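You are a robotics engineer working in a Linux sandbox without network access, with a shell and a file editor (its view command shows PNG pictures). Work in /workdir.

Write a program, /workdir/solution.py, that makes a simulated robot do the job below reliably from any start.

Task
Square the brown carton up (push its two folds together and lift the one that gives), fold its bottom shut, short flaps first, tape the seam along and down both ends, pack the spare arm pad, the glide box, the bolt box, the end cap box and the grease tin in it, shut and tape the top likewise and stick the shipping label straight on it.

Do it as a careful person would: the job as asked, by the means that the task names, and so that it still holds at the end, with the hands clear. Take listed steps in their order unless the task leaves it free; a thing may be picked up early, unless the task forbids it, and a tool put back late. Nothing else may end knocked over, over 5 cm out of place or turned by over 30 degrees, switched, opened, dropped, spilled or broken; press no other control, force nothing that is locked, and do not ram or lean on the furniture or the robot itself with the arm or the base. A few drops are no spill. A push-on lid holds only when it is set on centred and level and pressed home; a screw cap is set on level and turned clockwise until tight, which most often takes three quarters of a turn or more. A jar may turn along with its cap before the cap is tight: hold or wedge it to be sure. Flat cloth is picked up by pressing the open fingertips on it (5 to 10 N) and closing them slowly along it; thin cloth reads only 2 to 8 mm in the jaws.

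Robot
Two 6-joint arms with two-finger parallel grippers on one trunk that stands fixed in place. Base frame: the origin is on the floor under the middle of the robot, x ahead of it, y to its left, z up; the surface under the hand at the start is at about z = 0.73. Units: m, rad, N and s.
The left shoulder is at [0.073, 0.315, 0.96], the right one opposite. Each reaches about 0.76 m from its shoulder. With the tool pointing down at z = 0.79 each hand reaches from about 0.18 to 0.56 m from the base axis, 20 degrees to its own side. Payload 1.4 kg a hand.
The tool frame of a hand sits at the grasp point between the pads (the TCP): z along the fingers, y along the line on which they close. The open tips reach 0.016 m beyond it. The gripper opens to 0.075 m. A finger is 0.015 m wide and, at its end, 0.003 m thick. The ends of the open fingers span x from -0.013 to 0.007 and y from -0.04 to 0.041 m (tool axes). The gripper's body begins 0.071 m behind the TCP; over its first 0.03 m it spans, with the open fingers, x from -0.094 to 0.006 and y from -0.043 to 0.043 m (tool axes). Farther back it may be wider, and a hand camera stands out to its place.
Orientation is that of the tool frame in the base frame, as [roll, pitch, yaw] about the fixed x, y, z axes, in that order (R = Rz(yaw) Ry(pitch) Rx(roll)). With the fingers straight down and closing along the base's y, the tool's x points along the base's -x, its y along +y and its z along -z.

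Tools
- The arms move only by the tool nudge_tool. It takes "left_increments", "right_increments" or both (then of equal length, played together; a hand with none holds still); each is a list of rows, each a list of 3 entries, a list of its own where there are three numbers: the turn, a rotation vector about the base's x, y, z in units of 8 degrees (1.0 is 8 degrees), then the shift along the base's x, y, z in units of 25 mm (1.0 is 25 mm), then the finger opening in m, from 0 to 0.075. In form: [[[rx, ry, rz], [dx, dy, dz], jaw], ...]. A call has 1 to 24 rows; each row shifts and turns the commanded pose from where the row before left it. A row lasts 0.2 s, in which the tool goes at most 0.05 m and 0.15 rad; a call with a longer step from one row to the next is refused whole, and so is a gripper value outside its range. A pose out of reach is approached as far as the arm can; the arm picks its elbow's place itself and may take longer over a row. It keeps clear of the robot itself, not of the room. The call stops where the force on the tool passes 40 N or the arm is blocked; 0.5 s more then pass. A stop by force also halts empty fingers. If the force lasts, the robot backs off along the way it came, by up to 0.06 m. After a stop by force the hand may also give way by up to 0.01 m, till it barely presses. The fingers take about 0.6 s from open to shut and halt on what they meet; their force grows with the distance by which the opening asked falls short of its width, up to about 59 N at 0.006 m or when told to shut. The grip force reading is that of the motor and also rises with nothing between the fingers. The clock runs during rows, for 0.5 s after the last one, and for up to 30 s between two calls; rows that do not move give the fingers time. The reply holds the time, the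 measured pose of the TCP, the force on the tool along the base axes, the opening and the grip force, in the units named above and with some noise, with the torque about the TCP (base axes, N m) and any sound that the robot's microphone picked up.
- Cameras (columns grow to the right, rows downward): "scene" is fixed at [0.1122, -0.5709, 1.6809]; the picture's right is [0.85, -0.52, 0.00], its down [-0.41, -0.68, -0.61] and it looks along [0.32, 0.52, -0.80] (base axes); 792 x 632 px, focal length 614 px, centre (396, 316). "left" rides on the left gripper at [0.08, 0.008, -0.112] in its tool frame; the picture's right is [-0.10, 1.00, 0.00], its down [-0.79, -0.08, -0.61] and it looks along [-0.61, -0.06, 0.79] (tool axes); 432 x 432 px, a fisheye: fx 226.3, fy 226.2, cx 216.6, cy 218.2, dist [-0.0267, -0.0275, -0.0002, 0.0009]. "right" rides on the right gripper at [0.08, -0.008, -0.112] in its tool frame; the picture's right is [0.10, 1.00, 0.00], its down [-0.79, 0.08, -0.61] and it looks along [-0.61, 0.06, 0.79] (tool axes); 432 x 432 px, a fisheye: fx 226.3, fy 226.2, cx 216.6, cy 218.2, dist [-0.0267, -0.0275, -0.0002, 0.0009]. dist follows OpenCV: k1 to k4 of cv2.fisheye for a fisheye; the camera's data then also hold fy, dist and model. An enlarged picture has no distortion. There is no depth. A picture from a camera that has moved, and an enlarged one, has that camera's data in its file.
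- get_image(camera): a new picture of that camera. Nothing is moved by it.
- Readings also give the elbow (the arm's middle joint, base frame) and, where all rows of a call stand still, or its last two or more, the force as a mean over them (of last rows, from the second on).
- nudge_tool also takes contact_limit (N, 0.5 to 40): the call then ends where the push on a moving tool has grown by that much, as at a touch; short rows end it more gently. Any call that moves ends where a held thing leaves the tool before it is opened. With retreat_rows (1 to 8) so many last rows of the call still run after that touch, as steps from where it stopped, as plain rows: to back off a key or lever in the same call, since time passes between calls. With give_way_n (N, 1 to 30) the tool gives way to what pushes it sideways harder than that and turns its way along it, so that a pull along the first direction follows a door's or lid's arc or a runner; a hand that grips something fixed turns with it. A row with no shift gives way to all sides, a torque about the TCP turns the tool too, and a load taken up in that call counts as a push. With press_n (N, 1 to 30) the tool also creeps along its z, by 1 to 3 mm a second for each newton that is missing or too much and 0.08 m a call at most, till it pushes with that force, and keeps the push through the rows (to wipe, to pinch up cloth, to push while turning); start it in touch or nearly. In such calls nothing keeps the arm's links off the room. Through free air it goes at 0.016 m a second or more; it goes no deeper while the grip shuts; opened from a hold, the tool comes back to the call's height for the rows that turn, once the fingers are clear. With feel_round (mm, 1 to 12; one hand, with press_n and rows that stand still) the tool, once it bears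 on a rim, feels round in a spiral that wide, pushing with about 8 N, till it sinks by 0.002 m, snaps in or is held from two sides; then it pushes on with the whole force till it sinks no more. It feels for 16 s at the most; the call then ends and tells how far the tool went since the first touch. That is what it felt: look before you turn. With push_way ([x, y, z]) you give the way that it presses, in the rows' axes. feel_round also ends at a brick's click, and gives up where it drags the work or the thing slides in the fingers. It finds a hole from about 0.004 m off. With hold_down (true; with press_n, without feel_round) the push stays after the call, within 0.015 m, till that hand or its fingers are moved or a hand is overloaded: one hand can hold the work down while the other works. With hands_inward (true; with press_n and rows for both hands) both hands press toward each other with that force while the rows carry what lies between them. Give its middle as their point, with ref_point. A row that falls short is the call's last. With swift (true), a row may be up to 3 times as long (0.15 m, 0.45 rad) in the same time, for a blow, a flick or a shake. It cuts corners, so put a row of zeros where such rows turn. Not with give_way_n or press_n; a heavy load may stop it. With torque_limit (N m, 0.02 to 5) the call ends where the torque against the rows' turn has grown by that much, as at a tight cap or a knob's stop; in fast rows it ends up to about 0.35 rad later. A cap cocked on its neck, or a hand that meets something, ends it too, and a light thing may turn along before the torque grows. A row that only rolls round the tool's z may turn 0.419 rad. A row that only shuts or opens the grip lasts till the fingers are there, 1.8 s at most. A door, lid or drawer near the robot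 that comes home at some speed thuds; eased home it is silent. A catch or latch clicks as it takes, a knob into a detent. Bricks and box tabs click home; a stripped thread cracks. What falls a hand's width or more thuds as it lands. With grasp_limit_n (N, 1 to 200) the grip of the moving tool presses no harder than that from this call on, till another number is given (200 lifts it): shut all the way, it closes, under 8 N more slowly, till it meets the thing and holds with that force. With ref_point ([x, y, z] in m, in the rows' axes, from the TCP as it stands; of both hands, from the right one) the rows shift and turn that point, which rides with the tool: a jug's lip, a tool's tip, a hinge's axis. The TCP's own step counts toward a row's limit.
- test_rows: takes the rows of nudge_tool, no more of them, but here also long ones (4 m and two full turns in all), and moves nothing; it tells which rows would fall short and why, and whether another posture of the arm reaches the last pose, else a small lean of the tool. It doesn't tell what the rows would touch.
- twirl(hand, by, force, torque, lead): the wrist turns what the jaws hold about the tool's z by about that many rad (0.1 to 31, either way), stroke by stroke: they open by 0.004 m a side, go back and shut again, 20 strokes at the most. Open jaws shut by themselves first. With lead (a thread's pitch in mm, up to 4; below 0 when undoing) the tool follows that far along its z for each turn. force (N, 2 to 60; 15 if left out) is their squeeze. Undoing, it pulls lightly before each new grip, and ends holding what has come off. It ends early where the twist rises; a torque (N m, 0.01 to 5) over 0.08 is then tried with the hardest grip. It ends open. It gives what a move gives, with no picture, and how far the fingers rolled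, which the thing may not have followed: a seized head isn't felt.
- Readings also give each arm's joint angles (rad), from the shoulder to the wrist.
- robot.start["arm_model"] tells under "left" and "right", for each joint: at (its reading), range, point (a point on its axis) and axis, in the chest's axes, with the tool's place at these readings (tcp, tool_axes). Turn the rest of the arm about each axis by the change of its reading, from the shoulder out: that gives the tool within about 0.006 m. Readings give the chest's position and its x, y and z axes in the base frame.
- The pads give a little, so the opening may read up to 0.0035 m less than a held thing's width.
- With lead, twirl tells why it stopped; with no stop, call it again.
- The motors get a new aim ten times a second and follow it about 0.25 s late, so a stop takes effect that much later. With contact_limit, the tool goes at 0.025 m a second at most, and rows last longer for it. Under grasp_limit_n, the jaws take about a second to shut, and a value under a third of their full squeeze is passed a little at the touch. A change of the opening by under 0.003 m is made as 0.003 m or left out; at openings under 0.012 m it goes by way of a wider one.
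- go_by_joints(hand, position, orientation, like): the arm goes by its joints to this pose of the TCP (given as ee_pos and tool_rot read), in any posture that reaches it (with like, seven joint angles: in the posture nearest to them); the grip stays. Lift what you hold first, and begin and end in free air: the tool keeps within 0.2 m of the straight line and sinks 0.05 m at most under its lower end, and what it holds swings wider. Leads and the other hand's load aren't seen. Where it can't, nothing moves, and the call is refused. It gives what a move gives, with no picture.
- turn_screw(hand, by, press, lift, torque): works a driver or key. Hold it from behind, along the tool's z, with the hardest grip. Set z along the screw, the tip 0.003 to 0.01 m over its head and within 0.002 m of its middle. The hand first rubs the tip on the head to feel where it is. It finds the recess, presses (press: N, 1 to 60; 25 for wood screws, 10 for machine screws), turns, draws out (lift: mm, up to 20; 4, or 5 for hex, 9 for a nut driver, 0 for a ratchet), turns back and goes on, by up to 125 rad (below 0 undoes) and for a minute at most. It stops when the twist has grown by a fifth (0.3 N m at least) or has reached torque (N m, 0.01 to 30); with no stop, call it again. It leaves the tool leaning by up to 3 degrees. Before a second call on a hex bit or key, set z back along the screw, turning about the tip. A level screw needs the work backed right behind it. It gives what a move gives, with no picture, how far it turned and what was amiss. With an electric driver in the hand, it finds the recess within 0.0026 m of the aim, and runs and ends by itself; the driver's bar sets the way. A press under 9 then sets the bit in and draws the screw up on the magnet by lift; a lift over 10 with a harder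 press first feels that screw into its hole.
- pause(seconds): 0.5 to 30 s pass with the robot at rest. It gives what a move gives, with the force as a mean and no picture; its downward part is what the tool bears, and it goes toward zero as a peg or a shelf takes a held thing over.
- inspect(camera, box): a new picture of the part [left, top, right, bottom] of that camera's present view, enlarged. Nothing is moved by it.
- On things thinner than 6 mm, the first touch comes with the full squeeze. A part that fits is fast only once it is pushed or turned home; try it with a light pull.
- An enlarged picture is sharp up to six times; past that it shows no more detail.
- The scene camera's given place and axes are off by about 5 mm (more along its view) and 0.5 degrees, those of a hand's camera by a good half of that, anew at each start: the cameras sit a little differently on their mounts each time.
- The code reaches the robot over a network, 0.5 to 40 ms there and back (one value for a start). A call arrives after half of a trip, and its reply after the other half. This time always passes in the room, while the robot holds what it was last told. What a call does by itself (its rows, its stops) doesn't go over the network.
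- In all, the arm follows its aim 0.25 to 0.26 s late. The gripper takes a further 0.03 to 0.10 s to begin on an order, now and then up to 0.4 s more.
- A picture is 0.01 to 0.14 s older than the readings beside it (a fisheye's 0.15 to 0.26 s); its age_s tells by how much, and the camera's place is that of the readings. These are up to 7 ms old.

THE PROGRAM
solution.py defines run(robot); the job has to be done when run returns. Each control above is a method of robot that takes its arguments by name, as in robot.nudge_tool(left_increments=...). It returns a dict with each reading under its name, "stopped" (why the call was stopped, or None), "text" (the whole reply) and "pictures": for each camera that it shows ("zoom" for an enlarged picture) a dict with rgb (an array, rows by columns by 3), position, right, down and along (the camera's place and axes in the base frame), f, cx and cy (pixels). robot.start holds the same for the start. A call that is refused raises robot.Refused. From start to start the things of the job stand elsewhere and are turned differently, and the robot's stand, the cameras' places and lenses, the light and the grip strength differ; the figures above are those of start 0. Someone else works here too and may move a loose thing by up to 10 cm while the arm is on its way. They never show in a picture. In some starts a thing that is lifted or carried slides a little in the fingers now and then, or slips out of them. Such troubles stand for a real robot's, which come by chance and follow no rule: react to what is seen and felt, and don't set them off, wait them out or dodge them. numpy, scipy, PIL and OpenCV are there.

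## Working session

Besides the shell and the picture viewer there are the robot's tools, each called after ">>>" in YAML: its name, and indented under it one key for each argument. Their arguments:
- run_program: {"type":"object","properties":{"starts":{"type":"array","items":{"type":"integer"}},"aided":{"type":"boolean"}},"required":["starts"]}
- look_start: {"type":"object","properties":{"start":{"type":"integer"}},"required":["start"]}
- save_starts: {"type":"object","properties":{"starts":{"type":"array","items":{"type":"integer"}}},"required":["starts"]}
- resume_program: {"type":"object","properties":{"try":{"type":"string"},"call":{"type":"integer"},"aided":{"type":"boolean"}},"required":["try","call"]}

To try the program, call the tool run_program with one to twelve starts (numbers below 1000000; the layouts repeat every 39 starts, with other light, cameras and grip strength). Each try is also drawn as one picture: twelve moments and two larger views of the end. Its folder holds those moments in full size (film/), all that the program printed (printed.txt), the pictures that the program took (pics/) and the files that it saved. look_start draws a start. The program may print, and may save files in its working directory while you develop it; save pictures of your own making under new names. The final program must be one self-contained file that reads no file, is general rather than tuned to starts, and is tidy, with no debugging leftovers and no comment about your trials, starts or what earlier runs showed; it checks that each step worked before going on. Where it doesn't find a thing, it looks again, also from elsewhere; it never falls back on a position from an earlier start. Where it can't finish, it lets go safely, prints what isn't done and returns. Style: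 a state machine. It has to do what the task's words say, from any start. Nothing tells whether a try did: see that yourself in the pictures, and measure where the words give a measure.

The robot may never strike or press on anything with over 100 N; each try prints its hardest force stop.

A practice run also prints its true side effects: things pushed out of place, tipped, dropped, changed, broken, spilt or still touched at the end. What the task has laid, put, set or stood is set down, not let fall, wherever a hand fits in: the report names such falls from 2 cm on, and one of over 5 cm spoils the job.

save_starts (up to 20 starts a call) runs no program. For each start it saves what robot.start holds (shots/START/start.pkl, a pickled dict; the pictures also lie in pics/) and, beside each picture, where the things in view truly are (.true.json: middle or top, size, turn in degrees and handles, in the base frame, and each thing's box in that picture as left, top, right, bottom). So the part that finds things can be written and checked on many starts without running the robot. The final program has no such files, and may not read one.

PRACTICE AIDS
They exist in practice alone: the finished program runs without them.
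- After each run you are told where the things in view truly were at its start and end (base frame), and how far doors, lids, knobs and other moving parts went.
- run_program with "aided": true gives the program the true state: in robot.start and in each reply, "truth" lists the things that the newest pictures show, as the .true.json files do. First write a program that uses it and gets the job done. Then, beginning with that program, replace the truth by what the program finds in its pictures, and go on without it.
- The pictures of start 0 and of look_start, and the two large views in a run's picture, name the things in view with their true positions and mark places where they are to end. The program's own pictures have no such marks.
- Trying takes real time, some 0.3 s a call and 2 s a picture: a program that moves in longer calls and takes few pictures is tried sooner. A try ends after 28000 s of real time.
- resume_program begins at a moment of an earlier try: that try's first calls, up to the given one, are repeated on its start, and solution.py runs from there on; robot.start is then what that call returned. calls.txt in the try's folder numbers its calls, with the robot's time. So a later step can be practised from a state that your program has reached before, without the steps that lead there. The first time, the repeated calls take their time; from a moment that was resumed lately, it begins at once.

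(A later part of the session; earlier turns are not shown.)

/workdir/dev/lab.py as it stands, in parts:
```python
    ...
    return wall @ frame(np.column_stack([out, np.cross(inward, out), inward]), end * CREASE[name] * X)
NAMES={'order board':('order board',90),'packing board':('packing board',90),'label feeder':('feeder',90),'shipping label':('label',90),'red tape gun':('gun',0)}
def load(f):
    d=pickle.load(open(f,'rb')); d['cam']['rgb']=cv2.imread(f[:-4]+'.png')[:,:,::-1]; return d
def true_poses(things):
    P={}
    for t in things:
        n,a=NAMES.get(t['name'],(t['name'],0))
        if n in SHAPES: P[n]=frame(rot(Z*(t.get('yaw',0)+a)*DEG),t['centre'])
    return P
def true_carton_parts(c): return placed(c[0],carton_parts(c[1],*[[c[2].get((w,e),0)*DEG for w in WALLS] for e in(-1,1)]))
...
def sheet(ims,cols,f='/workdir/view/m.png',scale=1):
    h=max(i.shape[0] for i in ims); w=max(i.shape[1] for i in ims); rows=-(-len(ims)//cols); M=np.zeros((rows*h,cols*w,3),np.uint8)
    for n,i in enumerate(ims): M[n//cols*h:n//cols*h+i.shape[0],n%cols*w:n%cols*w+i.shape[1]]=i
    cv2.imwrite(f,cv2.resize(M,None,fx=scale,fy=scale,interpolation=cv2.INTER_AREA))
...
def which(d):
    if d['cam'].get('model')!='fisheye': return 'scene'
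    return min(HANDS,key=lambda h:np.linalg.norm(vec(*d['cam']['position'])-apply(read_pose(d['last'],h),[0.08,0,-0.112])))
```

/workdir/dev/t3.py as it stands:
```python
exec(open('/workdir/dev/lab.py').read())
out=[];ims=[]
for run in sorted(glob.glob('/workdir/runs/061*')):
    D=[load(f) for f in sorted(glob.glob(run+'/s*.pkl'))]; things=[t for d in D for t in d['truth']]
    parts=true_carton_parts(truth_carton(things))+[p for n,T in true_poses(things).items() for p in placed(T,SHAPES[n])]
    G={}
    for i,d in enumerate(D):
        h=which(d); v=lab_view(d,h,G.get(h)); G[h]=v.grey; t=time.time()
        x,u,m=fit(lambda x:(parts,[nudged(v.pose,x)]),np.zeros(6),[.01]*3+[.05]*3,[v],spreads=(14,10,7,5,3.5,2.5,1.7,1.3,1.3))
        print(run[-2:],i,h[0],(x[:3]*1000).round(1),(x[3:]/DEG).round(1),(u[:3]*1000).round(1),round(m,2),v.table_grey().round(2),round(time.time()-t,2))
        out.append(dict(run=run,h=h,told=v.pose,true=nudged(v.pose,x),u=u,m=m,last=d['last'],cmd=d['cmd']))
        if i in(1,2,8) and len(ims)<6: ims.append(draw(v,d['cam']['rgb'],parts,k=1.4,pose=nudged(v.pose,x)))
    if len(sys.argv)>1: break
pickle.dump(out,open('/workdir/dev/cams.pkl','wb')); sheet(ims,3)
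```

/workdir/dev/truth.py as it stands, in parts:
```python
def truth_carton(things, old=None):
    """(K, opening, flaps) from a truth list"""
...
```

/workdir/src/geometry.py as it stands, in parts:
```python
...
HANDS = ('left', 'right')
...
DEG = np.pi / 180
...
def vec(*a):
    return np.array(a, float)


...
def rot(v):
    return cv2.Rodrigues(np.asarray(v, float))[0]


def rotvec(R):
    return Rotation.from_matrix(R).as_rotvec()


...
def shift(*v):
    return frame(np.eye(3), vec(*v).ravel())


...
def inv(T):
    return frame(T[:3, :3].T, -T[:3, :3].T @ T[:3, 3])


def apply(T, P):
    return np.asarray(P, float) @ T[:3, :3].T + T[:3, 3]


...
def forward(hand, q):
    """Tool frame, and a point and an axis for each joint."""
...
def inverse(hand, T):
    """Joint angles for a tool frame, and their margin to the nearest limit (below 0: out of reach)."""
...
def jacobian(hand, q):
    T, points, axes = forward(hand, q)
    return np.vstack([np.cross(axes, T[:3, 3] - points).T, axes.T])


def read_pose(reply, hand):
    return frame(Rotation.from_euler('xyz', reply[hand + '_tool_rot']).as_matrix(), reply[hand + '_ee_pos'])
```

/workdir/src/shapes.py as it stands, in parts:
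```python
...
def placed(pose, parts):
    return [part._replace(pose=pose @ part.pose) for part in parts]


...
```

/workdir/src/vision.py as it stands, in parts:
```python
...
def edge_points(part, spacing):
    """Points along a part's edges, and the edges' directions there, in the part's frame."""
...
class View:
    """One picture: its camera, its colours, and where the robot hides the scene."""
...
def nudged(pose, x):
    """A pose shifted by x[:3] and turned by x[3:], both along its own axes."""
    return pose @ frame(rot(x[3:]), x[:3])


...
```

View /workdir/view/m.png

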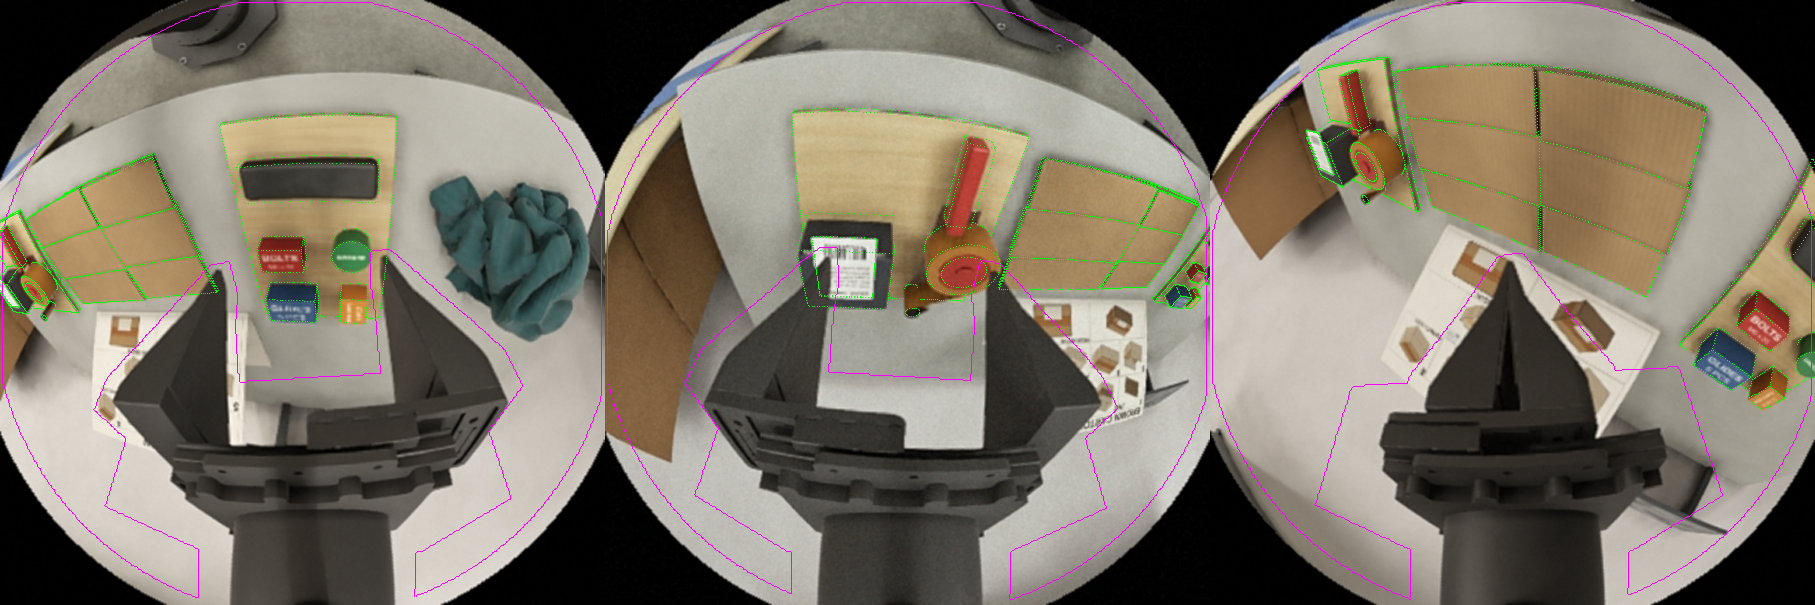

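```bash
cd /workdir; python3 dev/t3.py > /tmp/t3.txt 2>&1; cat > dev/t4.py <<'E'
exec(open('/workdir/dev/lab.py').read())
from scipy.optimize import least_squares
O=[o for o in pickle.load(open('/workdir/dev/cams.pkl','rb')) if o['h']!='scene' and o['m']>0.55]
print(len(O))
def err(o,T):
    E=inv(T)@o['true']; c=vec(0,0,0.13)
    return np.r_[(apply(E,c)-c)/0.001, rotvec(E[:3,:3])/(0.3*DEG)]/max(1,o['u'][:3].max()/0.002)
for run in sorted({o['run'] for o in O}):
  for h in HANDS:
    S=[o for o in O if o['run']==run and o['h']==h]
    for o in S: o['T']=read_pose(o['last'],h); o['q']=inverse(h,o['T'])[0]; o['M']=inv(o['T'])@o['told']
    def model(x,o): return nudged(forward(h,o['q']+x[:6])[0]@o['M'],x[6:12])
    f=lambda x:np.r_[np.concatenate([err(o,model(x,o)) for o in S]),x/np.r_[[.05]*6,[.003]*3,[.006]*3]]
    r=least_squares(f,np.zeros(12),loss='soft_l1'); R=r.fun[:-12].reshape(-1,6); R0=f(np.zeros(12))[:-12].reshape(-1,6)
    print(run[-2:],h[0],len(S),(r.x[:6]/DEG).round(1),(r.x[6:9]*1000).round(1),(r.x[9:]/DEG).round(1),'rms',R.std(0).round(1),'before',np.sqrt((R0**2).mean(0)).round(1))
E
python3 dev/t4.py; awk '{print $1,$2,$3}' /tmp/t3.txt | wc -l; grep ' s ' /tmp/t3.txt
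```

```text
130
t0 l 13 [ 1.4  1.5 -3.1  6.9 -0.3  1.9] [ 0.4 -5.  13.4] [-0.1  0.2  0.1] rms [2.9 2.8 1.8 1.4 0.8 0.8] before [7.6 5.7 4.9 7.5 7.  6. ]
t0 r 13 [ 1.  -1.3  2.  -3.1 -0.9 -0.4] [ 0.8  2.2 -3. ] [-0.6 -0.2 -0.2] rms [1.1 2.1 2.2 1.4 0.9 0.8] before [2.2 5.6 2.4 5.8 3.4 6.6]
10 l 13 [ 1.6  0.6 -1.1  3.6 -2.4  0. ] [-1.5 -0.9  3.9] [0.1 0.1 0.2] rms [1.5 1.3 1.1 1.2 1.1 0.7] before [4.6 4.4 3.2 5.9 4.7 8.1]
10 r 13 [ 0.3 -0.5  0.1  0.5 -1.3  0.1] [ 0.1 -2.6 -2.2] [-0.3  0.2  0.2] rms [1.3 1.1 0.7 0.8 1.  0.8] before [1.1 2.5 3.9 2.  1.3 1.7]
15 l 13 [-0.2 -1.4  3.  -4.6 -0.8  0.9] [ -1.6   2.6 -10.9] [-0.6  0.1  0.1] rms [2.1 2.6 1.8 1.1 0.9 0.9] before [3.5 3.3 7.2 6.4 6.  5.5]
15 r 13 [ 0.4 -1.2  2.1 -3.3 -0.   2.9] [ 1.2  3.3 -7.5] [-0.1 -0.1 -0.1] rms [1.8 2.1 1.8 1.2 1.2 0.8] before [4.5 4.5 6.2 5.2 5.5 5.1]
t2 l 13 [-1.2 -1.5  2.8 -4.2  1.7 -1.5] [-1.9  1.5 -6.3] [-0.7 -0.   0. ] rms [2.4 1.8 1.8 1.1 1.  0.9] before [3.8 3.2 3.  7.  3.2 4.1]
t2 r 13 [-0.1  0.3 -1.1  2.3 -0.5 -4.5] [-0.2 -4.5  5.6] [ 0.4  0.  -0. ] rms [2.2 1.5 0.9 0.6 0.5 0.9] before [4.  5.3 1.5 4.4 7.4 9.4]
t6 l 13 [ 0.3  0.6 -1.3  2.1  0.2  2.7] [-1.6  0.5 -0.9] [-0.1  0.   0.1] rms [1.5 1.3 1.1 0.7 0.5 0.7] before [1.6 2.  3.1 1.9 3.3 4.5]
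t6 r 13 [ 0.4 -0.4  0.7 -1.5  0.1 -2.4] [1.9 0.7 0.1] [-0.2  0.2  0. ] rms [0.9 0.8 1.7 1.  1.1 0.8] before [2.2 2.3 2.2 2.4 5.7 6.6]
136
t0 0 s [-1.2  0.9  6.4] [ 0.1  0.  -0.7] [4.9 5.1 1.4] 0.76 [nan nan nan] 0.17
10 0 s [ 3.6  3.8 -4.1] [-0.1  0.7 -0.2] [4.9 3.7 1.5] 0.74 [nan nan nan] 0.19
15 0 s [-1.7  1.2  8. ] [ 0.5  0.2 -0.1] [5.6 5.7 1.9] 0.68 [nan nan nan] 0.21
t2 0 s [ 2.4 -2.4  1.2] [0.  0.4 0.2] [3.6 4.  2.2] 0.64 [nan nan nan] 0.14
t6 0 s [-1.3 -0.3 -2.1] [ 0.   0.3 -0.5] [6.7 5.9 3.2] 0.61 [nan nan nan] 0.16
```

```bash
cd /workdir; cat > dev/t5.py <<'E'
exec(open('/workdir/dev/lab.py').read())
O=[o for o in pickle.load(open('/workdir/dev/cams.pkl','rb')) if o['h']!='scene' and o['m']>0.55]
for run,h in(('start0','left'),('start15','right'),('start2','right')):
    print(run,h)
    for o in O:
        if not(o['run'].endswith(run) and o['h']==h): continue
        T=read_pose(o['last'],h); q=inverse(h,T)[0]; Tt=o['true']@inv(o['told'])@T; Rp=rot(Z*q[0])
        r=rotvec(Tt[:3,:3]@T[:3,:3].T); J=jacobian(h,q)
        print(q.round(2),'dp',(Rp.T@(Tt-T)[:3,3]*1000).round(0),'dr',(Rp.T@r/DEG).round(1),'as 3 wrist',(np.linalg.solve(J[3:,3:],r)/DEG).round(1),'all',(np.linalg.solve(J,np.r_[(Tt-T)[:3,3],r])/DEG).round(1))
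E
python3 dev/t5.py
```

```text
start0 left
[ 0.46  0.07  1.67  1.22 -0.2   0.44] dp [-4. -8. -3.] dr [-1.   4.3 -0.4] as 3 wrist [ 4.3 -1.   0.2] all [-1.   3.  -2.6  3.7 -0.9 -0.8]
[ 0.18  0.61  1.8   0.59 -1.08 -0.31] dp [ 6. -3. -2.] dr [-0.   3.9  0.5] as 3 wrist [ 3.   0.1 -1. ] all [-0.4  2.7 -3.7  3.3  0.1 -1.8]
[ 0.03  0.4   1.99  0.5  -0.95 -0.53] dp [ 5. -2. -6.] dr [0.1 4.1 0.1] as 3 wrist [ 4.   0.2 -0.2] all [-0.3  3.6 -3.9  3.9  0.2 -0.6]
[-0.93  0.5   1.31  1.09  0.29  0.79] dp [-10.  10. -10.] dr [ 1.1  4.6 -0.2] as 3 wrist [4.5 1.  0.5] all [ 1.   1.9 -0.6  2.9  0.8  1.6]
[-0.72  0.01  2.07  0.55  0.02  0.44] dp [ -6.  10. -16.] dr [ 1.5  5.2 -0.8] as 3 wrist [5.2 0.9 1.4] all [ 1.2  3.7 -1.6  3.1  0.4  2.4]
[-0.19 -0.19  2.22  0.48 -0.54  0.51] dp [  0.   1. -13.] dr [0.5 4.5 0.1] as 3 wrist [4.6 0.5 0.2] all [-0.   3.9 -2.2  2.9  0.5  0.2]
[-0.24 -0.03  2.08  0.46 -0.47 -0.59] dp [  2.   7. -13.] dr [ 0.8  4.2 -0.1] as 3 wrist [4.5 0.6 0.6] all [ 0.9  3.8 -2.8  3.8  0.1  1.5]
[-0.31 -0.15  2.45  0.11 -0.31 -0.84] dp [  2.   9. -17.] dr [ 0.7  5.2 -0.2] as 3 wrist [5.4 0.4 0.7] all [ 1.7  5.1 -3.2  3.9 -0.7  2. ]
[ 0.03  0.75  1.1   1.37 -0.79 -0.4 ] dp [ 1.  1. -0.] dr [0.5 3.5 0.5] as 3 wrist [ 3.   0.5 -0.8] all [ 0.   2.7 -4.2  4.4  0.5 -0.7]
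[-0.87  0.38  1.7   0.64  0.26 -0.58] dp [-11.  17. -14.] dr [ 0.8  5.4 -1. ] as 3 wrist [5.  0.4 1.3] all [ 2.2  2.6 -1.6  3.5 -0.5  3.3]
[-0.15  0.77  1.54  0.65 -0.84 -1.55] dp [ 1.  5. -7.] dr [ 1.2  3.7 -0.2] as 3 wrist [4.1 1.2 0.6] all [ 0.4  2.6 -4.2  6.2  1.1  1.3]
[ 0.06  0.44  2.05  0.3  -0.89 -1.5 ] dp [  1.  -2. -11.] dr [0.7 4.1 0.1] as 3 wrist [4.2 0.7 0.2] all [-0.5  2.6 -2.4  3.5  0.8 -0.5]
[-0.25  0.54  1.33  1.11 -0.58  1.28] dp [-2.  3. -3.] dr [0.  4.6 0.2] as 3 wrist [ 4.5  0.  -0.3] all [ 0.3  4.  -6.   6.7 -0.   0.1]
start15 right
[-0.47  0.09  1.65  1.23  0.2  -0.44] dp [ 0. -5.  7.] dr [ 1.4 -2.3 -3.1] as 3 wrist [-3.   0.8  3.4] all [-1.9 -2.3  1.  -1.4  1.1  1.5]
[ 0.34  0.27  1.93  0.34  0.53 -0.6 ] dp [-6. -1.  8.] dr [ 1.4 -1.2 -2.2] as 3 wrist [-2.7 -0.1  3. ] all [-0.3 -3.2  3.3 -2.7  0.1  2.7]
[0.21 0.53 1.62 0.77 0.7  1.89] dp [-3. -2.  7.] dr [ 0.6 -1.  -1.9] as 3 wrist [-2.6  0.2  2.6] all [-0.2 -2.9  3.5 -3.   0.2  2.3]
[ 0.09  0.11  1.92  0.74  0.76 -0.09] dp [-6. -1.  7.] dr [ 1.  -0.7 -2.2] as 3 wrist [-3.   0.1  3.3] all [-0.5 -3.4  2.8 -2.   0.3  2.7]
[0.51 0.39 2.01 0.03 0.45 0.07] dp [-6.  2.  7.] dr [ 1.5 -1.6 -1.7] as 3 wrist [-2.7 -0.   2.5] all [ 0.1 -2.9  4.  -3.8 -0.1  2.6]
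[0.22 0.39 2.1  0.06 0.72 0.5 ] dp [-6.  1.  7.] dr [ 1.1 -1.3 -1.5] as 3 wrist [-2.9  0.1  2.4] all [-0.1 -3.   3.8 -3.7  0.2  2.3]
[ 0.87  0.38  1.59  0.66 -0.16  1.24] dp [ 0. 11.  6.] dr [ 1.3 -3.1 -1.6] as 3 wrist [-2.8  0.4  2.1] all [ 1.4 -2.6  3.4 -3.4 -0.3  3.3]
[ 0.   -0.1   2.47  0.12  0.8   0.89] dp [-8. -3.  9.] dr [ 1.1 -0.7 -1.7] as 3 wrist [-2.8 -0.1  2.9] all [-0.7 -4.3  2.7 -0.7  0.3  2.1]
[ 0.94  0.24  2.13  0.09 -0.41 -0.31] dp [-3.  9.  5.] dr [ 1.6 -3.5 -1.9] as 3 wrist [-2.5  0.   2.7] all [ 1.2 -2.4  2.6 -2.3 -0.7  3.7]
[ 0.24  0.85  0.76  1.28  0.7  -1.38] dp [-2. -1.  6.] dr [ 0.4 -0.5 -2.4] as 3 wrist [-2.6 -0.2  3.2] all [-0.1 -3.5  5.4 -4.3 -0.1  3. ]
[ 1.03  0.47  1.79  0.4  -0.57  0.14] dp [-2.  9.  1.] dr [ 0.9 -3.4 -1.6] as 3 wrist [-2.2  0.1  2.1] all [ 1.1 -2.   3.2 -2.9 -0.5  3.3]
[ 0.56  0.32  1.88  0.43  0.2  -0.79] dp [-2.  6.  8.] dr [ 1.  -2.2 -2.6] as 3 wrist [-2.8 -0.4  2.8] all [ 0.9 -2.7  2.8 -3.  -0.9  3.5]
[ 1.02  0.39  1.74  0.49 -0.52 -0.71] dp [-0. 10.  8.] dr [ 1.8 -3.1 -1.9] as 3 wrist [-1.7  0.6  2.9] all [ 1.  -1.6  0.2  0.2  0.2  3.8]
start2 right
[-0.47  0.08  1.66  1.23  0.2  -0.43] dp [-5. -0. -5.] dr [-0.9  1.1  3.9] as 3 wrist [ 1.9 -0.3 -4.1] all [ 0.6  0.3  0.6  0.8 -0.4 -3.5]
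[-0.15  0.72  1.52  1.14  0.84 -0.36] dp [-2.  1. -5.] dr [ 0.1 -1.8  3.1] as 3 wrist [ 1.5 -0.6 -4.5] all [ 0.6  0.7 -0.5  0.6 -0.4 -3.6]
[0.48 0.23 1.76 0.87 0.16 0.9 ] dp [-6. -2. -8.] dr [-1.6  1.4  4.2] as 3 wrist [ 2.2 -0.3 -4.6] all [ 0.1  1.3 -0.4  1.3 -0.4 -4.4]
[-0.48  0.33  1.92  1.1   0.92 -0.06] dp [-5.  5. -3.] dr [ 0.2 -2.2  3. ] as 3 wrist [ 1.7 -0.5 -4.9] all [ 1.5 -0.3  0.7 -0.6 -0.1 -2.4]
[ 0.46 -0.06  2.34  0.29  0.08 -0.7 ] dp [ 2. -8. -5.] dr [-2.6  1.7  3.2] as 3 wrist [ 2.  -0.5 -4.1] all [-0.8  2.1 -1.3  1.3 -0.  -4.8]
[ 0.66  0.14  2.12  0.45 -0.19 -0.17] dp [-2. -9. -4.] dr [-2.3  2.6  3.8] as 3 wrist [ 1.8 -0.5 -4.5] all [-0.8  1.4 -0.8  1.  -0.2 -5.2]
[ 0.84  0.64  1.07  1.36 -0.27 -0.84] dp [ 4. -8. -2.] dr [-1.3  3.   3.5] as 3 wrist [ 2.  -1.1 -3.7] all [-0.4  2.6 -3.3  2.5 -1.  -4.1]
[ 0.12  0.47  1.62  1.07  0.47 -1.4 ] dp [ 3.  0. -4.] dr [-1.  -0.1  3.8] as 3 wrist [ 1.9 -1.  -4.3] all [ 0.6  1.8 -1.9  1.7 -1.  -3.7]
[ 0.66  0.02  2.1   0.56 -0.17 -1.02] dp [ 1. -4. -6.] dr [-3.2  2.5  3.4] as 3 wrist [ 1.8 -1.3 -4.5] all [ 0.4  1.7 -0.4  0.5 -1.5 -4.2]
[ 0.71 -0.02  2.22  0.41 -0.21 -0.75] dp [ 1. -8. -4.] dr [-3.1  2.9  3.4] as 3 wrist [ 1.9 -0.9 -4.5] all [-0.5  1.7 -0.7  0.8 -0.7 -5. ]
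[0.09 0.33 1.69 1.   0.49 0.4 ] dp [-4.  1. -4.] dr [-1.2 -0.3  4.1] as 3 wrist [ 2.  -0.7 -4.8] all [ 0.9  0.9 -0.7  1.3 -0.8 -3.8]
[0.35 0.84 0.9  1.32 0.24 0.65] dp [-5. -2. -4.] dr [-0.7  0.8  4.2] as 3 wrist [ 1.9 -0.4 -4.4] all [ 0.2  1.7 -2.2  2.4 -0.4 -4.2]
[ 0.93  0.43  1.67  0.85 -0.19 -0.85] dp [ -3. -11.  -5.] dr [-2.2  2.7  3.6] as 3 wrist [ 2.  -1.4 -4. ] all [-0.7  1.   0.2  0.7 -1.3 -4.7]
```

```bash
cd /workdir; cat > dev/t4.py <<'E'
exec(open('/workdir/dev/lab.py').read())
from scipy.optimize import least_squares
O=[o for o in pickle.load(open('/workdir/dev/cams.pkl','rb')) if o['h']!='scene' and o['m']>0.55]
def err(o,T):
    E=inv(T)@o['true']; c=vec(0,0,0.2)
    return np.r_[(apply(E,c)-c)/0.001, rotvec(E[:3,:3])/(0.3*DEG)]/max(1,o['u'][:3].max()/0.002)
for run in sorted({o['run'] for o in O}):
  for h in HANDS:
    S=[o for o in O if o['run']==run and o['h']==h]
    for o in S: o['T']=read_pose(o['last'],h); o['q']=inverse(h,o['T'])[0]; o['M']=inv(o['T'])@o['told']
    def model(x,o): return nudged(shift(x[12:15])@forward(h,o['q']+x[:6])[0]@o['M'],x[6:12])
    f=lambda x:np.r_[np.concatenate([err(o,model(x,o)) for o in S]),x/np.r_[[.05]*6,[.003]*3,[.006]*3,[.03]*3]]
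    r=least_squares(f,np.zeros(15),loss='soft_l1'); R=r.fun[:-15].reshape(-1,6)
    print(run[-2:],h[0],len(S),(r.x[:6]/DEG).round(1),(r.x[6:9]*1000).round(1),(r.x[9:12]/DEG).round(1),(r.x[12:]*1000).round(0),'rms',R.std(0).round(1))
    s=pickle.load(open('/workdir/shots/%s/start.pkl'%run.split('start')[1],'rb')); T=read_pose(s,h); q=inverse(h,T)[0]
    print('        at start pose',((forward(h,q+r.x[:6])[0]-T)[:3,3]*1000+r.x[12:]*1000).round(1),q.round(2))
E
python3 dev/t4.py
```

```text
t0 l 13 [ 0.7 -0.3  0.3  5.3 -0.2  1.3] [ 0.2 -0.4  4.3] [-0.4  0.1  0.1] [16. -2. -3.] rms [0.9 1.7 0.7 1.3 0.8 0.7]
        at start pose [ -1.4 -17.6   0.7] [0.84 0.08 1.62 1.45 0.01 0.83]
t0 r 13 [-0.2 -0.2  0.7 -3.  -0.5 -1.4] [-0.7  0.6  1.2] [-0.4 -0.2 -0.1] [-12.   4.   3.] rms [0.7 0.7 0.6 0.5 0.5 0.5]
        at start pose [-3.8 -2.3 -0.5] [-0.32  0.13  1.8   1.25 -0.   -0.31]
10 l 13 [ 1.1  0.1  0.1  2.9 -2.3 -0.4] [-1.4 -1.2  2.5] [-0.   0.1  0.1] [6. 2. 1.] rms [1.  1.1 0.9 1.  1.  0.8]
        at start pose [-6.1  3.7  2.6] [-0.27  0.21  1.56  1.36 -0.   -0.26]
10 r 13 [-0.2 -0.5  1.1 -0.2 -1.1 -0.4] [-0.4 -1.2 -6.1] [-0.4  0.1  0.1] [3. 6. 1.] rms [0.9 0.6 0.5 0.7 0.8 0.8]
        at start pose [-2.3  3.5 -1. ] [-0.5   0.1   1.66  1.4  -0.02 -0.48]
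15 l 13 [ 0.5 -0.1 -0.  -2.9 -1.   1.4] [-0.3 -0.3 -3.6] [-0.3  0.1  0.1] [-14.  -1.   0.] rms [1.1 1.2 0.5 1.1 0.7 0.7]
        at start pose [-2.5  4.5 -1.1] [0.42 0.19 1.5  1.44 0.01 0.41]
15 r 13 [-0.4  0.3  0.3 -3.   0.4  2.2] [-0.4  0.5 -3.5] [-0.1 -0.1 -0.1] [-12.   0.   4.] rms [0.7 1.8 1.  0.7 1.  0.8]
        at start pose [-3.4  9.6  0.5] [ 0.86  0.46  1.35  1.32 -0.    0.84]
t2 l 13 [-0.1  0.1  0.8 -3.5  1.5 -0.4] [-2.4  0.2 -2.1] [-0.5  0.1  0.1] [-11.  -3.   5.] rms [0.8 1.3 0.8 0.6 0.5 0.5]
        at start pose [-6.4  7.   1.2] [0.78 0.4  1.44 1.28 0.02 0.76]
t2 r 13 [-0.1 -0.3  0.5  1.5 -0.4 -4.5] [-0.8 -2.6  0.3] [ 0.2 -0.1 -0.1] [ 7.  4. -1.] rms [1.2 0.9 0.7 0.7 0.4 0.9]
        at start pose [ 0.7 -5.6 -0.4] [0.58 0.32 1.54 1.27 0.01 0.56]
t6 l 13 [ 0.1 -0.2  0.7  0.8  0.1  2.6] [-2.3  1.9 -3.4] [-0.2  0.1  0.2] [ 6. -0.  1.] rms [0.8 1.  1.2 0.7 0.5 0.6]
        at start pose [ 0.1 -0.4  0.3] [0.5  0.22 1.67 1.23 0.02 0.48]
t6 r 13 [-0.4  0.2  0.8 -1.8  0.3 -3.2] [ 2.1  1.4 -1.3] [-0.2  0.1  0. ] [-4.  5.  3.] rms [1.  1.  1.1 0.7 0.9 0.6]
        at start pose [ 1.1  5.6 -2.1] [ 0.93  0.6   1.13  1.4  -0.01  0.91]
```

```bash
cd /workdir; cat > dev/t6.py <<'E'
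exec(open('/workdir/dev/lab.py').read())
from scipy.optimize import least_squares
O=[o for o in pickle.load(open('/workdir/dev/cams.pkl','rb')) if o['h']!='scene' and o['m']>0.55]
def err(o,T):
    E=inv(T)@o['true']; c=vec(0,0,0.2)
    return np.r_[(apply(E,c)-c)/0.001, rotvec(E[:3,:3])/(0.3*DEG)]/max(1,o['u'][:3].max()/0.002)
keys=sorted({(o['run'],o['h']) for o in O})
for o in O:
    h=o['h']; o['T']=T=read_pose(o['last'],h); o['q']=q=inverse(h,T)[0]; o['M']=inv(T)@o['told']; o['k']=keys.index((o['run'],h))
    _,P,A=forward(h,q); ms=[(1,(P[1]+P[2])/2,1.2),(2,(P[2]+P[3])/2,1.0),(3,P[4],0.4),(4,P[4],0.3),(5,apply(T,[-0.035,0,-0.09]),0.7)]
    o['tau']=np.array([sum(np.cross(A[j],p-P[j])@(-9.8*m*Z) for i,p,m in ms if i>=j) for j in range(6)])
    o['d']=np.sign(inverse(h,o['cmd'][h])[0]-q)
print(np.array([o['tau'] for o in O]).std(0))
for name,feat in (('none',lambda o:0*o['tau']),('tau',lambda o:o['tau']),('sign',lambda o:np.tanh(o['tau']/0.05)),('dir',lambda o:o['d'])):
    for o in O: o['f']=feat(o)
    def f(z):
        c=z[:6]; Xs=z[6:].reshape(-1,15); R=[]
        for o in O: x=Xs[o['k']]; R.append(err(o,nudged(shift(x[12:15])@forward(o['h'],o['q']+x[:6]+c*o['f'])[0]@o['M'],x[6:12])))
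        return np.r_[np.concatenate(R),(Xs/np.r_[.008,.008,.008,.05,.03,.05,[.002]*3,[.005]*3,.015,.01,.005]).ravel(),c/0.1]
    sp=np.zeros((len(O)*6+150+6,156),bool); sp[:,:6]=1
    for i,o in enumerate(O): sp[6*i:6*i+6,6+15*o['k']:21+15*o['k']]=1
    sp[len(O)*6:-6,6:]=np.eye(150)
    r=least_squares(f,np.zeros(156),loss='soft_l1',jac_sparsity=sp,x_scale=0.01,max_nfev=30)
    print(name,round(r.cost),(r.x[:6]/DEG).round(2),r.fun[:len(O)*6].reshape(-1,6).std(0).round(2))
    if name=='tau':
        Xs=r.x[6:].reshape(-1,15)*np.r_[[1/DEG]*6,[1000]*3,[1/DEG]*3,[1000]*3]; print(Xs.round(1))
E
python3 dev/t6.py
```

```text
[0.    1.935 0.386 0.34  0.25  0.026]
none 251 [0. 0. 0. 0. 0. 0.] [0.99 1.19 0.85 0.82 0.76 0.7 ]
tau 233 [ 0.    0.02  0.1   0.41 -0.13  0.16] [0.86 1.14 0.84 0.77 0.76 0.73]
[[  0.6  -0.2  -0.1   4.8   0.    1.2   0.4  -0.4   4.   -0.4   0.    0.   16.1  -2.4  -1.3]
 [ -0.1  -0.3   0.   -3.   -0.6  -1.3  -0.9   0.3   0.9  -0.4  -0.1  -0.1 -11.6   3.9   2.9]
 [  1.   -0.1  -0.2   2.6  -2.1  -0.5  -0.7  -0.7   2.1  -0.    0.    0.    6.5   1.6   0.8]
 [ -0.2  -0.5   0.1   0.1  -1.2  -0.3  -0.4  -2.   -4.8  -0.4   0.1   0.1   1.8   4.9   0.7]
 [  0.4  -0.1  -0.3  -3.3  -0.9   1.3  -0.1  -0.7  -3.1  -0.3   0.1   0.1 -13.9  -1.1   2.4]
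 [ -0.4  -0.   -0.2  -3.1   0.3   2.3  -0.5   0.7  -3.7  -0.   -0.1  -0.  -11.9   0.3   3.2]
 [ -0.1  -0.1   0.1  -3.4   1.6  -0.5  -1.9   0.3  -1.9  -0.4   0.    0.1 -12.   -3.2   4.9]
 [ -0.1  -0.3   0.    1.4  -0.5  -4.4  -1.   -3.    0.6   0.2  -0.1  -0.    6.1   4.1   0.1]
 [  0.1  -0.2  -0.    1.    0.2   2.5  -1.7   1.5  -2.8  -0.2   0.    0.1   5.5  -0.2   1.8]
 [ -0.3  -0.   -0.   -1.6   0.2  -3.    1.9   1.1  -0.8  -0.2   0.2   0.   -3.4   4.6   1.5]]
sign 239 [ 0.   -0.08  0.44  0.19 -0.02  0.07] [0.91 1.17 0.85 0.79 0.75 0.7 ]
dir 222 [-0.09 -0.04 -0.   -0.11 -0.03 -0.19] [0.9  1.13 0.79 0.81 0.6  0.58]
```

```bash
cd /workdir
cat > dev/t7.py <<'E'
exec(open('/workdir/dev/lab.py').read())
ims=[]
for i in range(20):
    th=[]
    for c in('scene','left','right'):
        j=json.load(open('/workdir/shots/%d/pics/000_%s.true.json'%(i,c))); th+=j if isinstance(j,list) else j['things']
    P=true_poses(th); c=truth_carton(th); T={t['name']:t for t in th}
    if i==0: print(set(T))
    im=np.full((330,600,3),200,np.uint8); px=lambda p:np.column_stack([(0.8-p[:,1])*400,(1.0-p[:,0])*400]).astype(np.int32)
    cv2.line(im,(0,300),(600,300),(0,0,0)); cv2.line(im,(320,0),(320,330),(120,120,120))
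    for x in(.35,.45,.55,.65,.75): cv2.line(im,(0,int((1-x)*400)),(600,int((1-x)*400)),(170,170,170))
    for p in true_carton_parts(c)+[p for n,A in P.items() for p in placed(A,SHAPES[n])]:
        cv2.polylines(im,[cv2.convexHull(px(apply(p.pose,edge_points(p,.002)[0])))],True,(0,0,180) if p.colour==BROWN else (0,0,0))
    for n,t in T.items():
        if 'shirt' in n: cv2.circle(im,tuple(px(np.array([t['centre']]))[0].tolist()),40,(0,120,0))
    cv2.putText(im,str(i),(5,25),0,1,(0,0,0),2); ims.append(im)
    yaw=lambda A:np.arctan2(A[1,0],A[0,0])/DEG
    print(i,'carton',c[0][:2,3],round(yaw(c[0])),*['%s %s %d'%(n[:5],P[n][:2,3],yaw(P[n])) for n in('order board','packing board','gun','label') if n in P])
sheet(ims,4,scale=0.7)
E
python3 dev/t7.py
```

```text
{'brown carton back bottom flap', 'order board', 'brown carton back wall', 'teal work t-shirt', 'shipping label', 'packing board', 'label feeder', 'grease tin', 'bolt box', 'glide box', 'brown carton inside', 'end cap box', 'red tape gun', 'spare arm pad'}
0 carton [ 0.489 -0.022] 5 order [0.485 0.376] 179 packi [ 0.511 -0.407] -1 gun [ 0.506 -0.321] -1 label [ 0.524 -0.477] -1
1 carton [ 0.424 -0.046] -10 packi [ 0.516 -0.417] 7 gun [ 0.499 -0.333] 7 label [ 0.539 -0.485] 7
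2 carton [ 0.429 -0.062] 8 label [ 0.533 -0.491] 4
3 carton [ 0.49 -0.01] 0 label [ 0.585 -0.465] 0
4 carton [ 0.428 -0.055] -16 order [0.496 0.302] -4 label [ 0.543 -0.512] 5
5 carton [ 0.44 -0.06] 0 label [ 0.535 -0.515] 0
6 carton [0.403 0.097] 4 order [0.506 0.444] -3 label [ 0.533 -0.332] 2
7 carton [ 0.412 -0.078] 25 order [0.415 0.27 ] -4 label [ 0.425 -0.549] 1
8 carton [ 0.47  -0.067] -3 order [0.548 0.282] 4 label [ 0.552 -0.511] -9
9 carton [0.449 0.054] 3 label [ 0.572 -0.391] -2
10 carton [ 0.427 -0.117] 7 order [0.507 0.248] -14 packi [ 0.503 -0.489] -2 gun [ 0.5   -0.403] -2 label [ 0.515 -0.559] -2
11 carton [ 0.457 -0.105] 17 order [0.47  0.242] -4 label [ 0.533 -0.55 ] 4
12 carton [ 0.383 -0.119] 4 order [0.429 0.242] -8 label [ 0.487 -0.537] 6
13 carton [ 0.422 -0.127] 1 label [ 0.517 -0.55 ] -1
14 carton [ 0.458 -0.011] -9 label [ 0.632 -0.49 ] 16
15 carton [0.499 0.086] 4 order [0.541 0.469] -7 label [ 0.586 -0.362] 1
16 carton [ 0.49  -0.079] -13 label [ 0.588 -0.559] 2
17 carton [0.489 0.033] 33 label [ 0.515 -0.472] -7
18 carton [ 0.468 -0.068] 32 label [ 0.485 -0.565] 0
19 carton [0.43  0.099] 5 label [ 0.483 -0.366] -17
```

View /workdir/view/m.png

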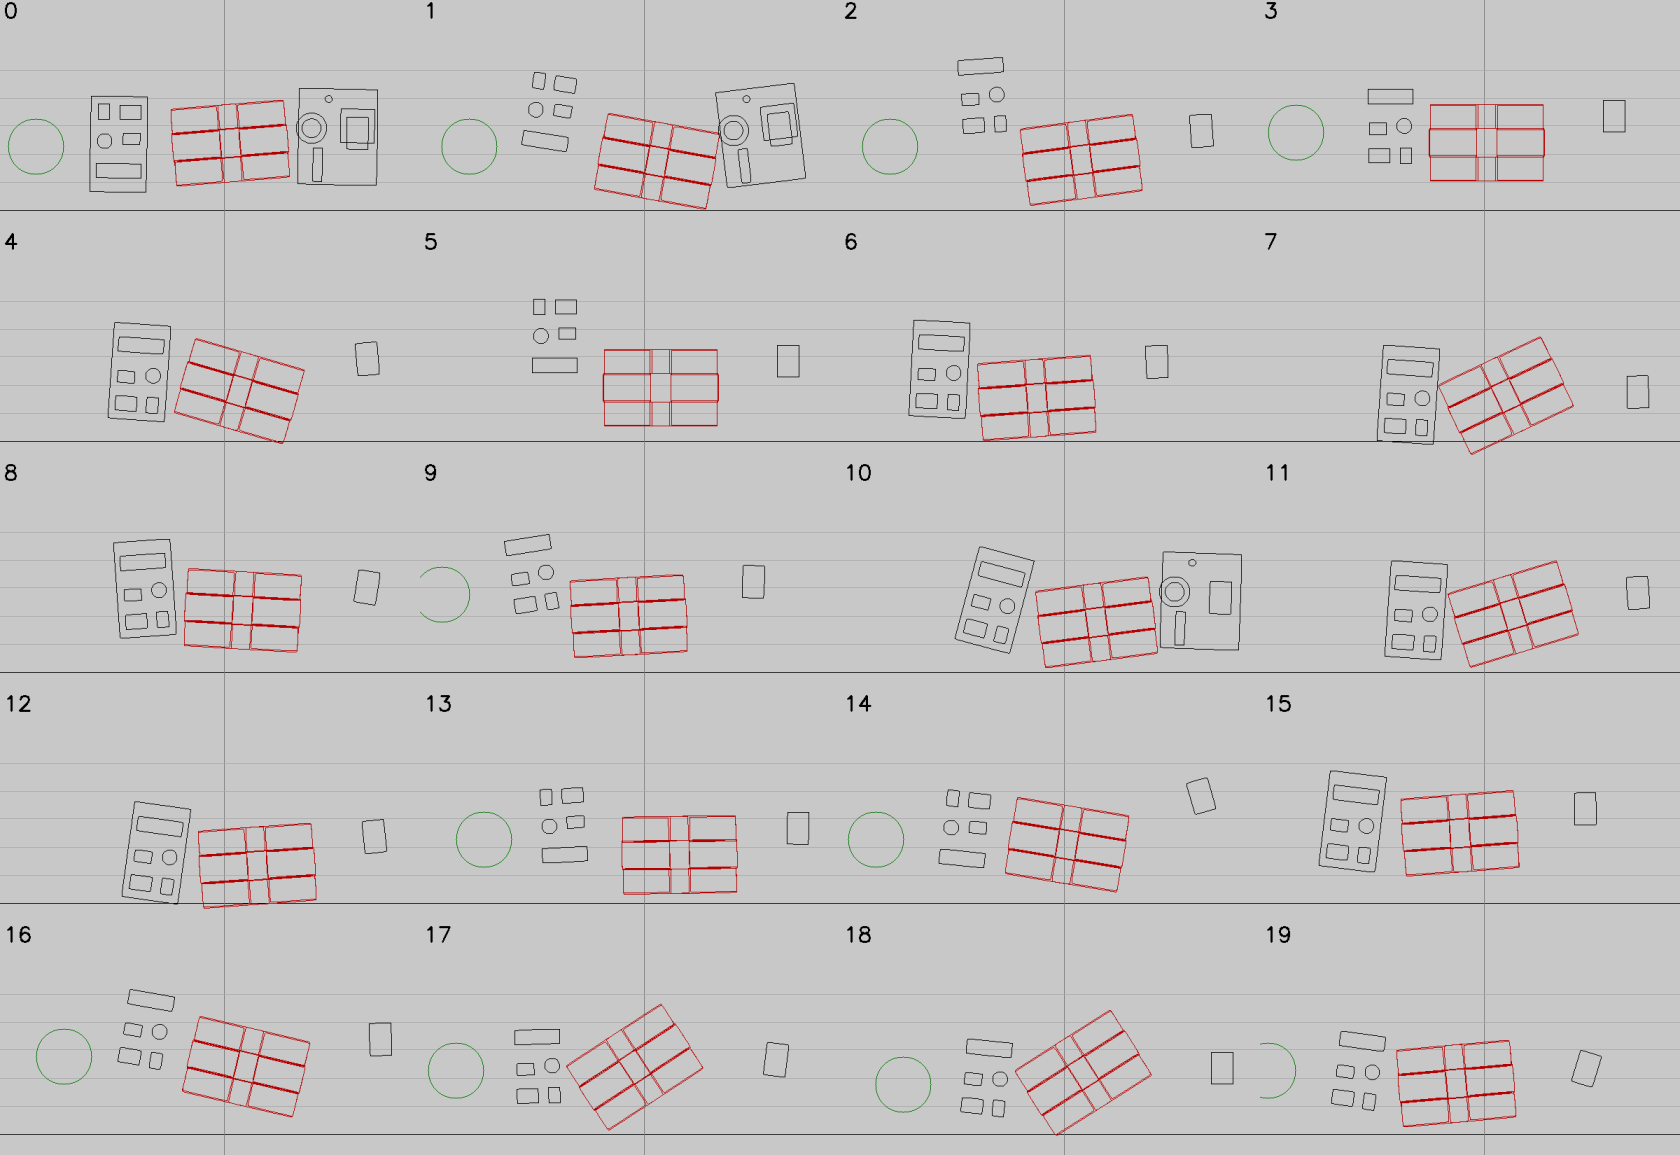

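```bash
cd /workdir; ls runs/0{36,44,48,58,59}*/s*{gun,regrip,turned}*.png 2>/dev/null | head -30; cat > dev/t8.py <<'E'
exec(open('/workdir/dev/lab.py').read())
ims=[]
for f in sys.argv[1:]:
    d=load(f[:-4]+'.pkl'); h=which(d); v=View(d['cam']); P=true_poses(d['truth'])
    ims.append(cv2.resize(np.ascontiguousarray(d['cam']['rgb'][:,:,::-1]),None,fx=560/v.free.shape[0],fy=560/v.free.shape[0]))
sheet(ims,3)
E
python3 dev/t8.py $(ls runs/058*/s*{gun,regrip,turned}*.png runs/059*/s*gun*.png 2>/dev/null| head -6)
```

```text
runs/036_start5/s14_gun.png
runs/036_start5/s15_turned.png
runs/036_start5/s16_regrip.png
runs/044_start5/s03_gun.png
runs/044_start5/s04_turned.png
runs/044_start5/s05_regrip.png
runs/059_start5/s09_gun.png
runs/059_start5/s10_regrip.png
runs/059_start5/s15_gun.png
runs/059_start5/s16_gun.png
runs/059_start5/s18_gun.png
runs/059_start5/s19_gun.png
```

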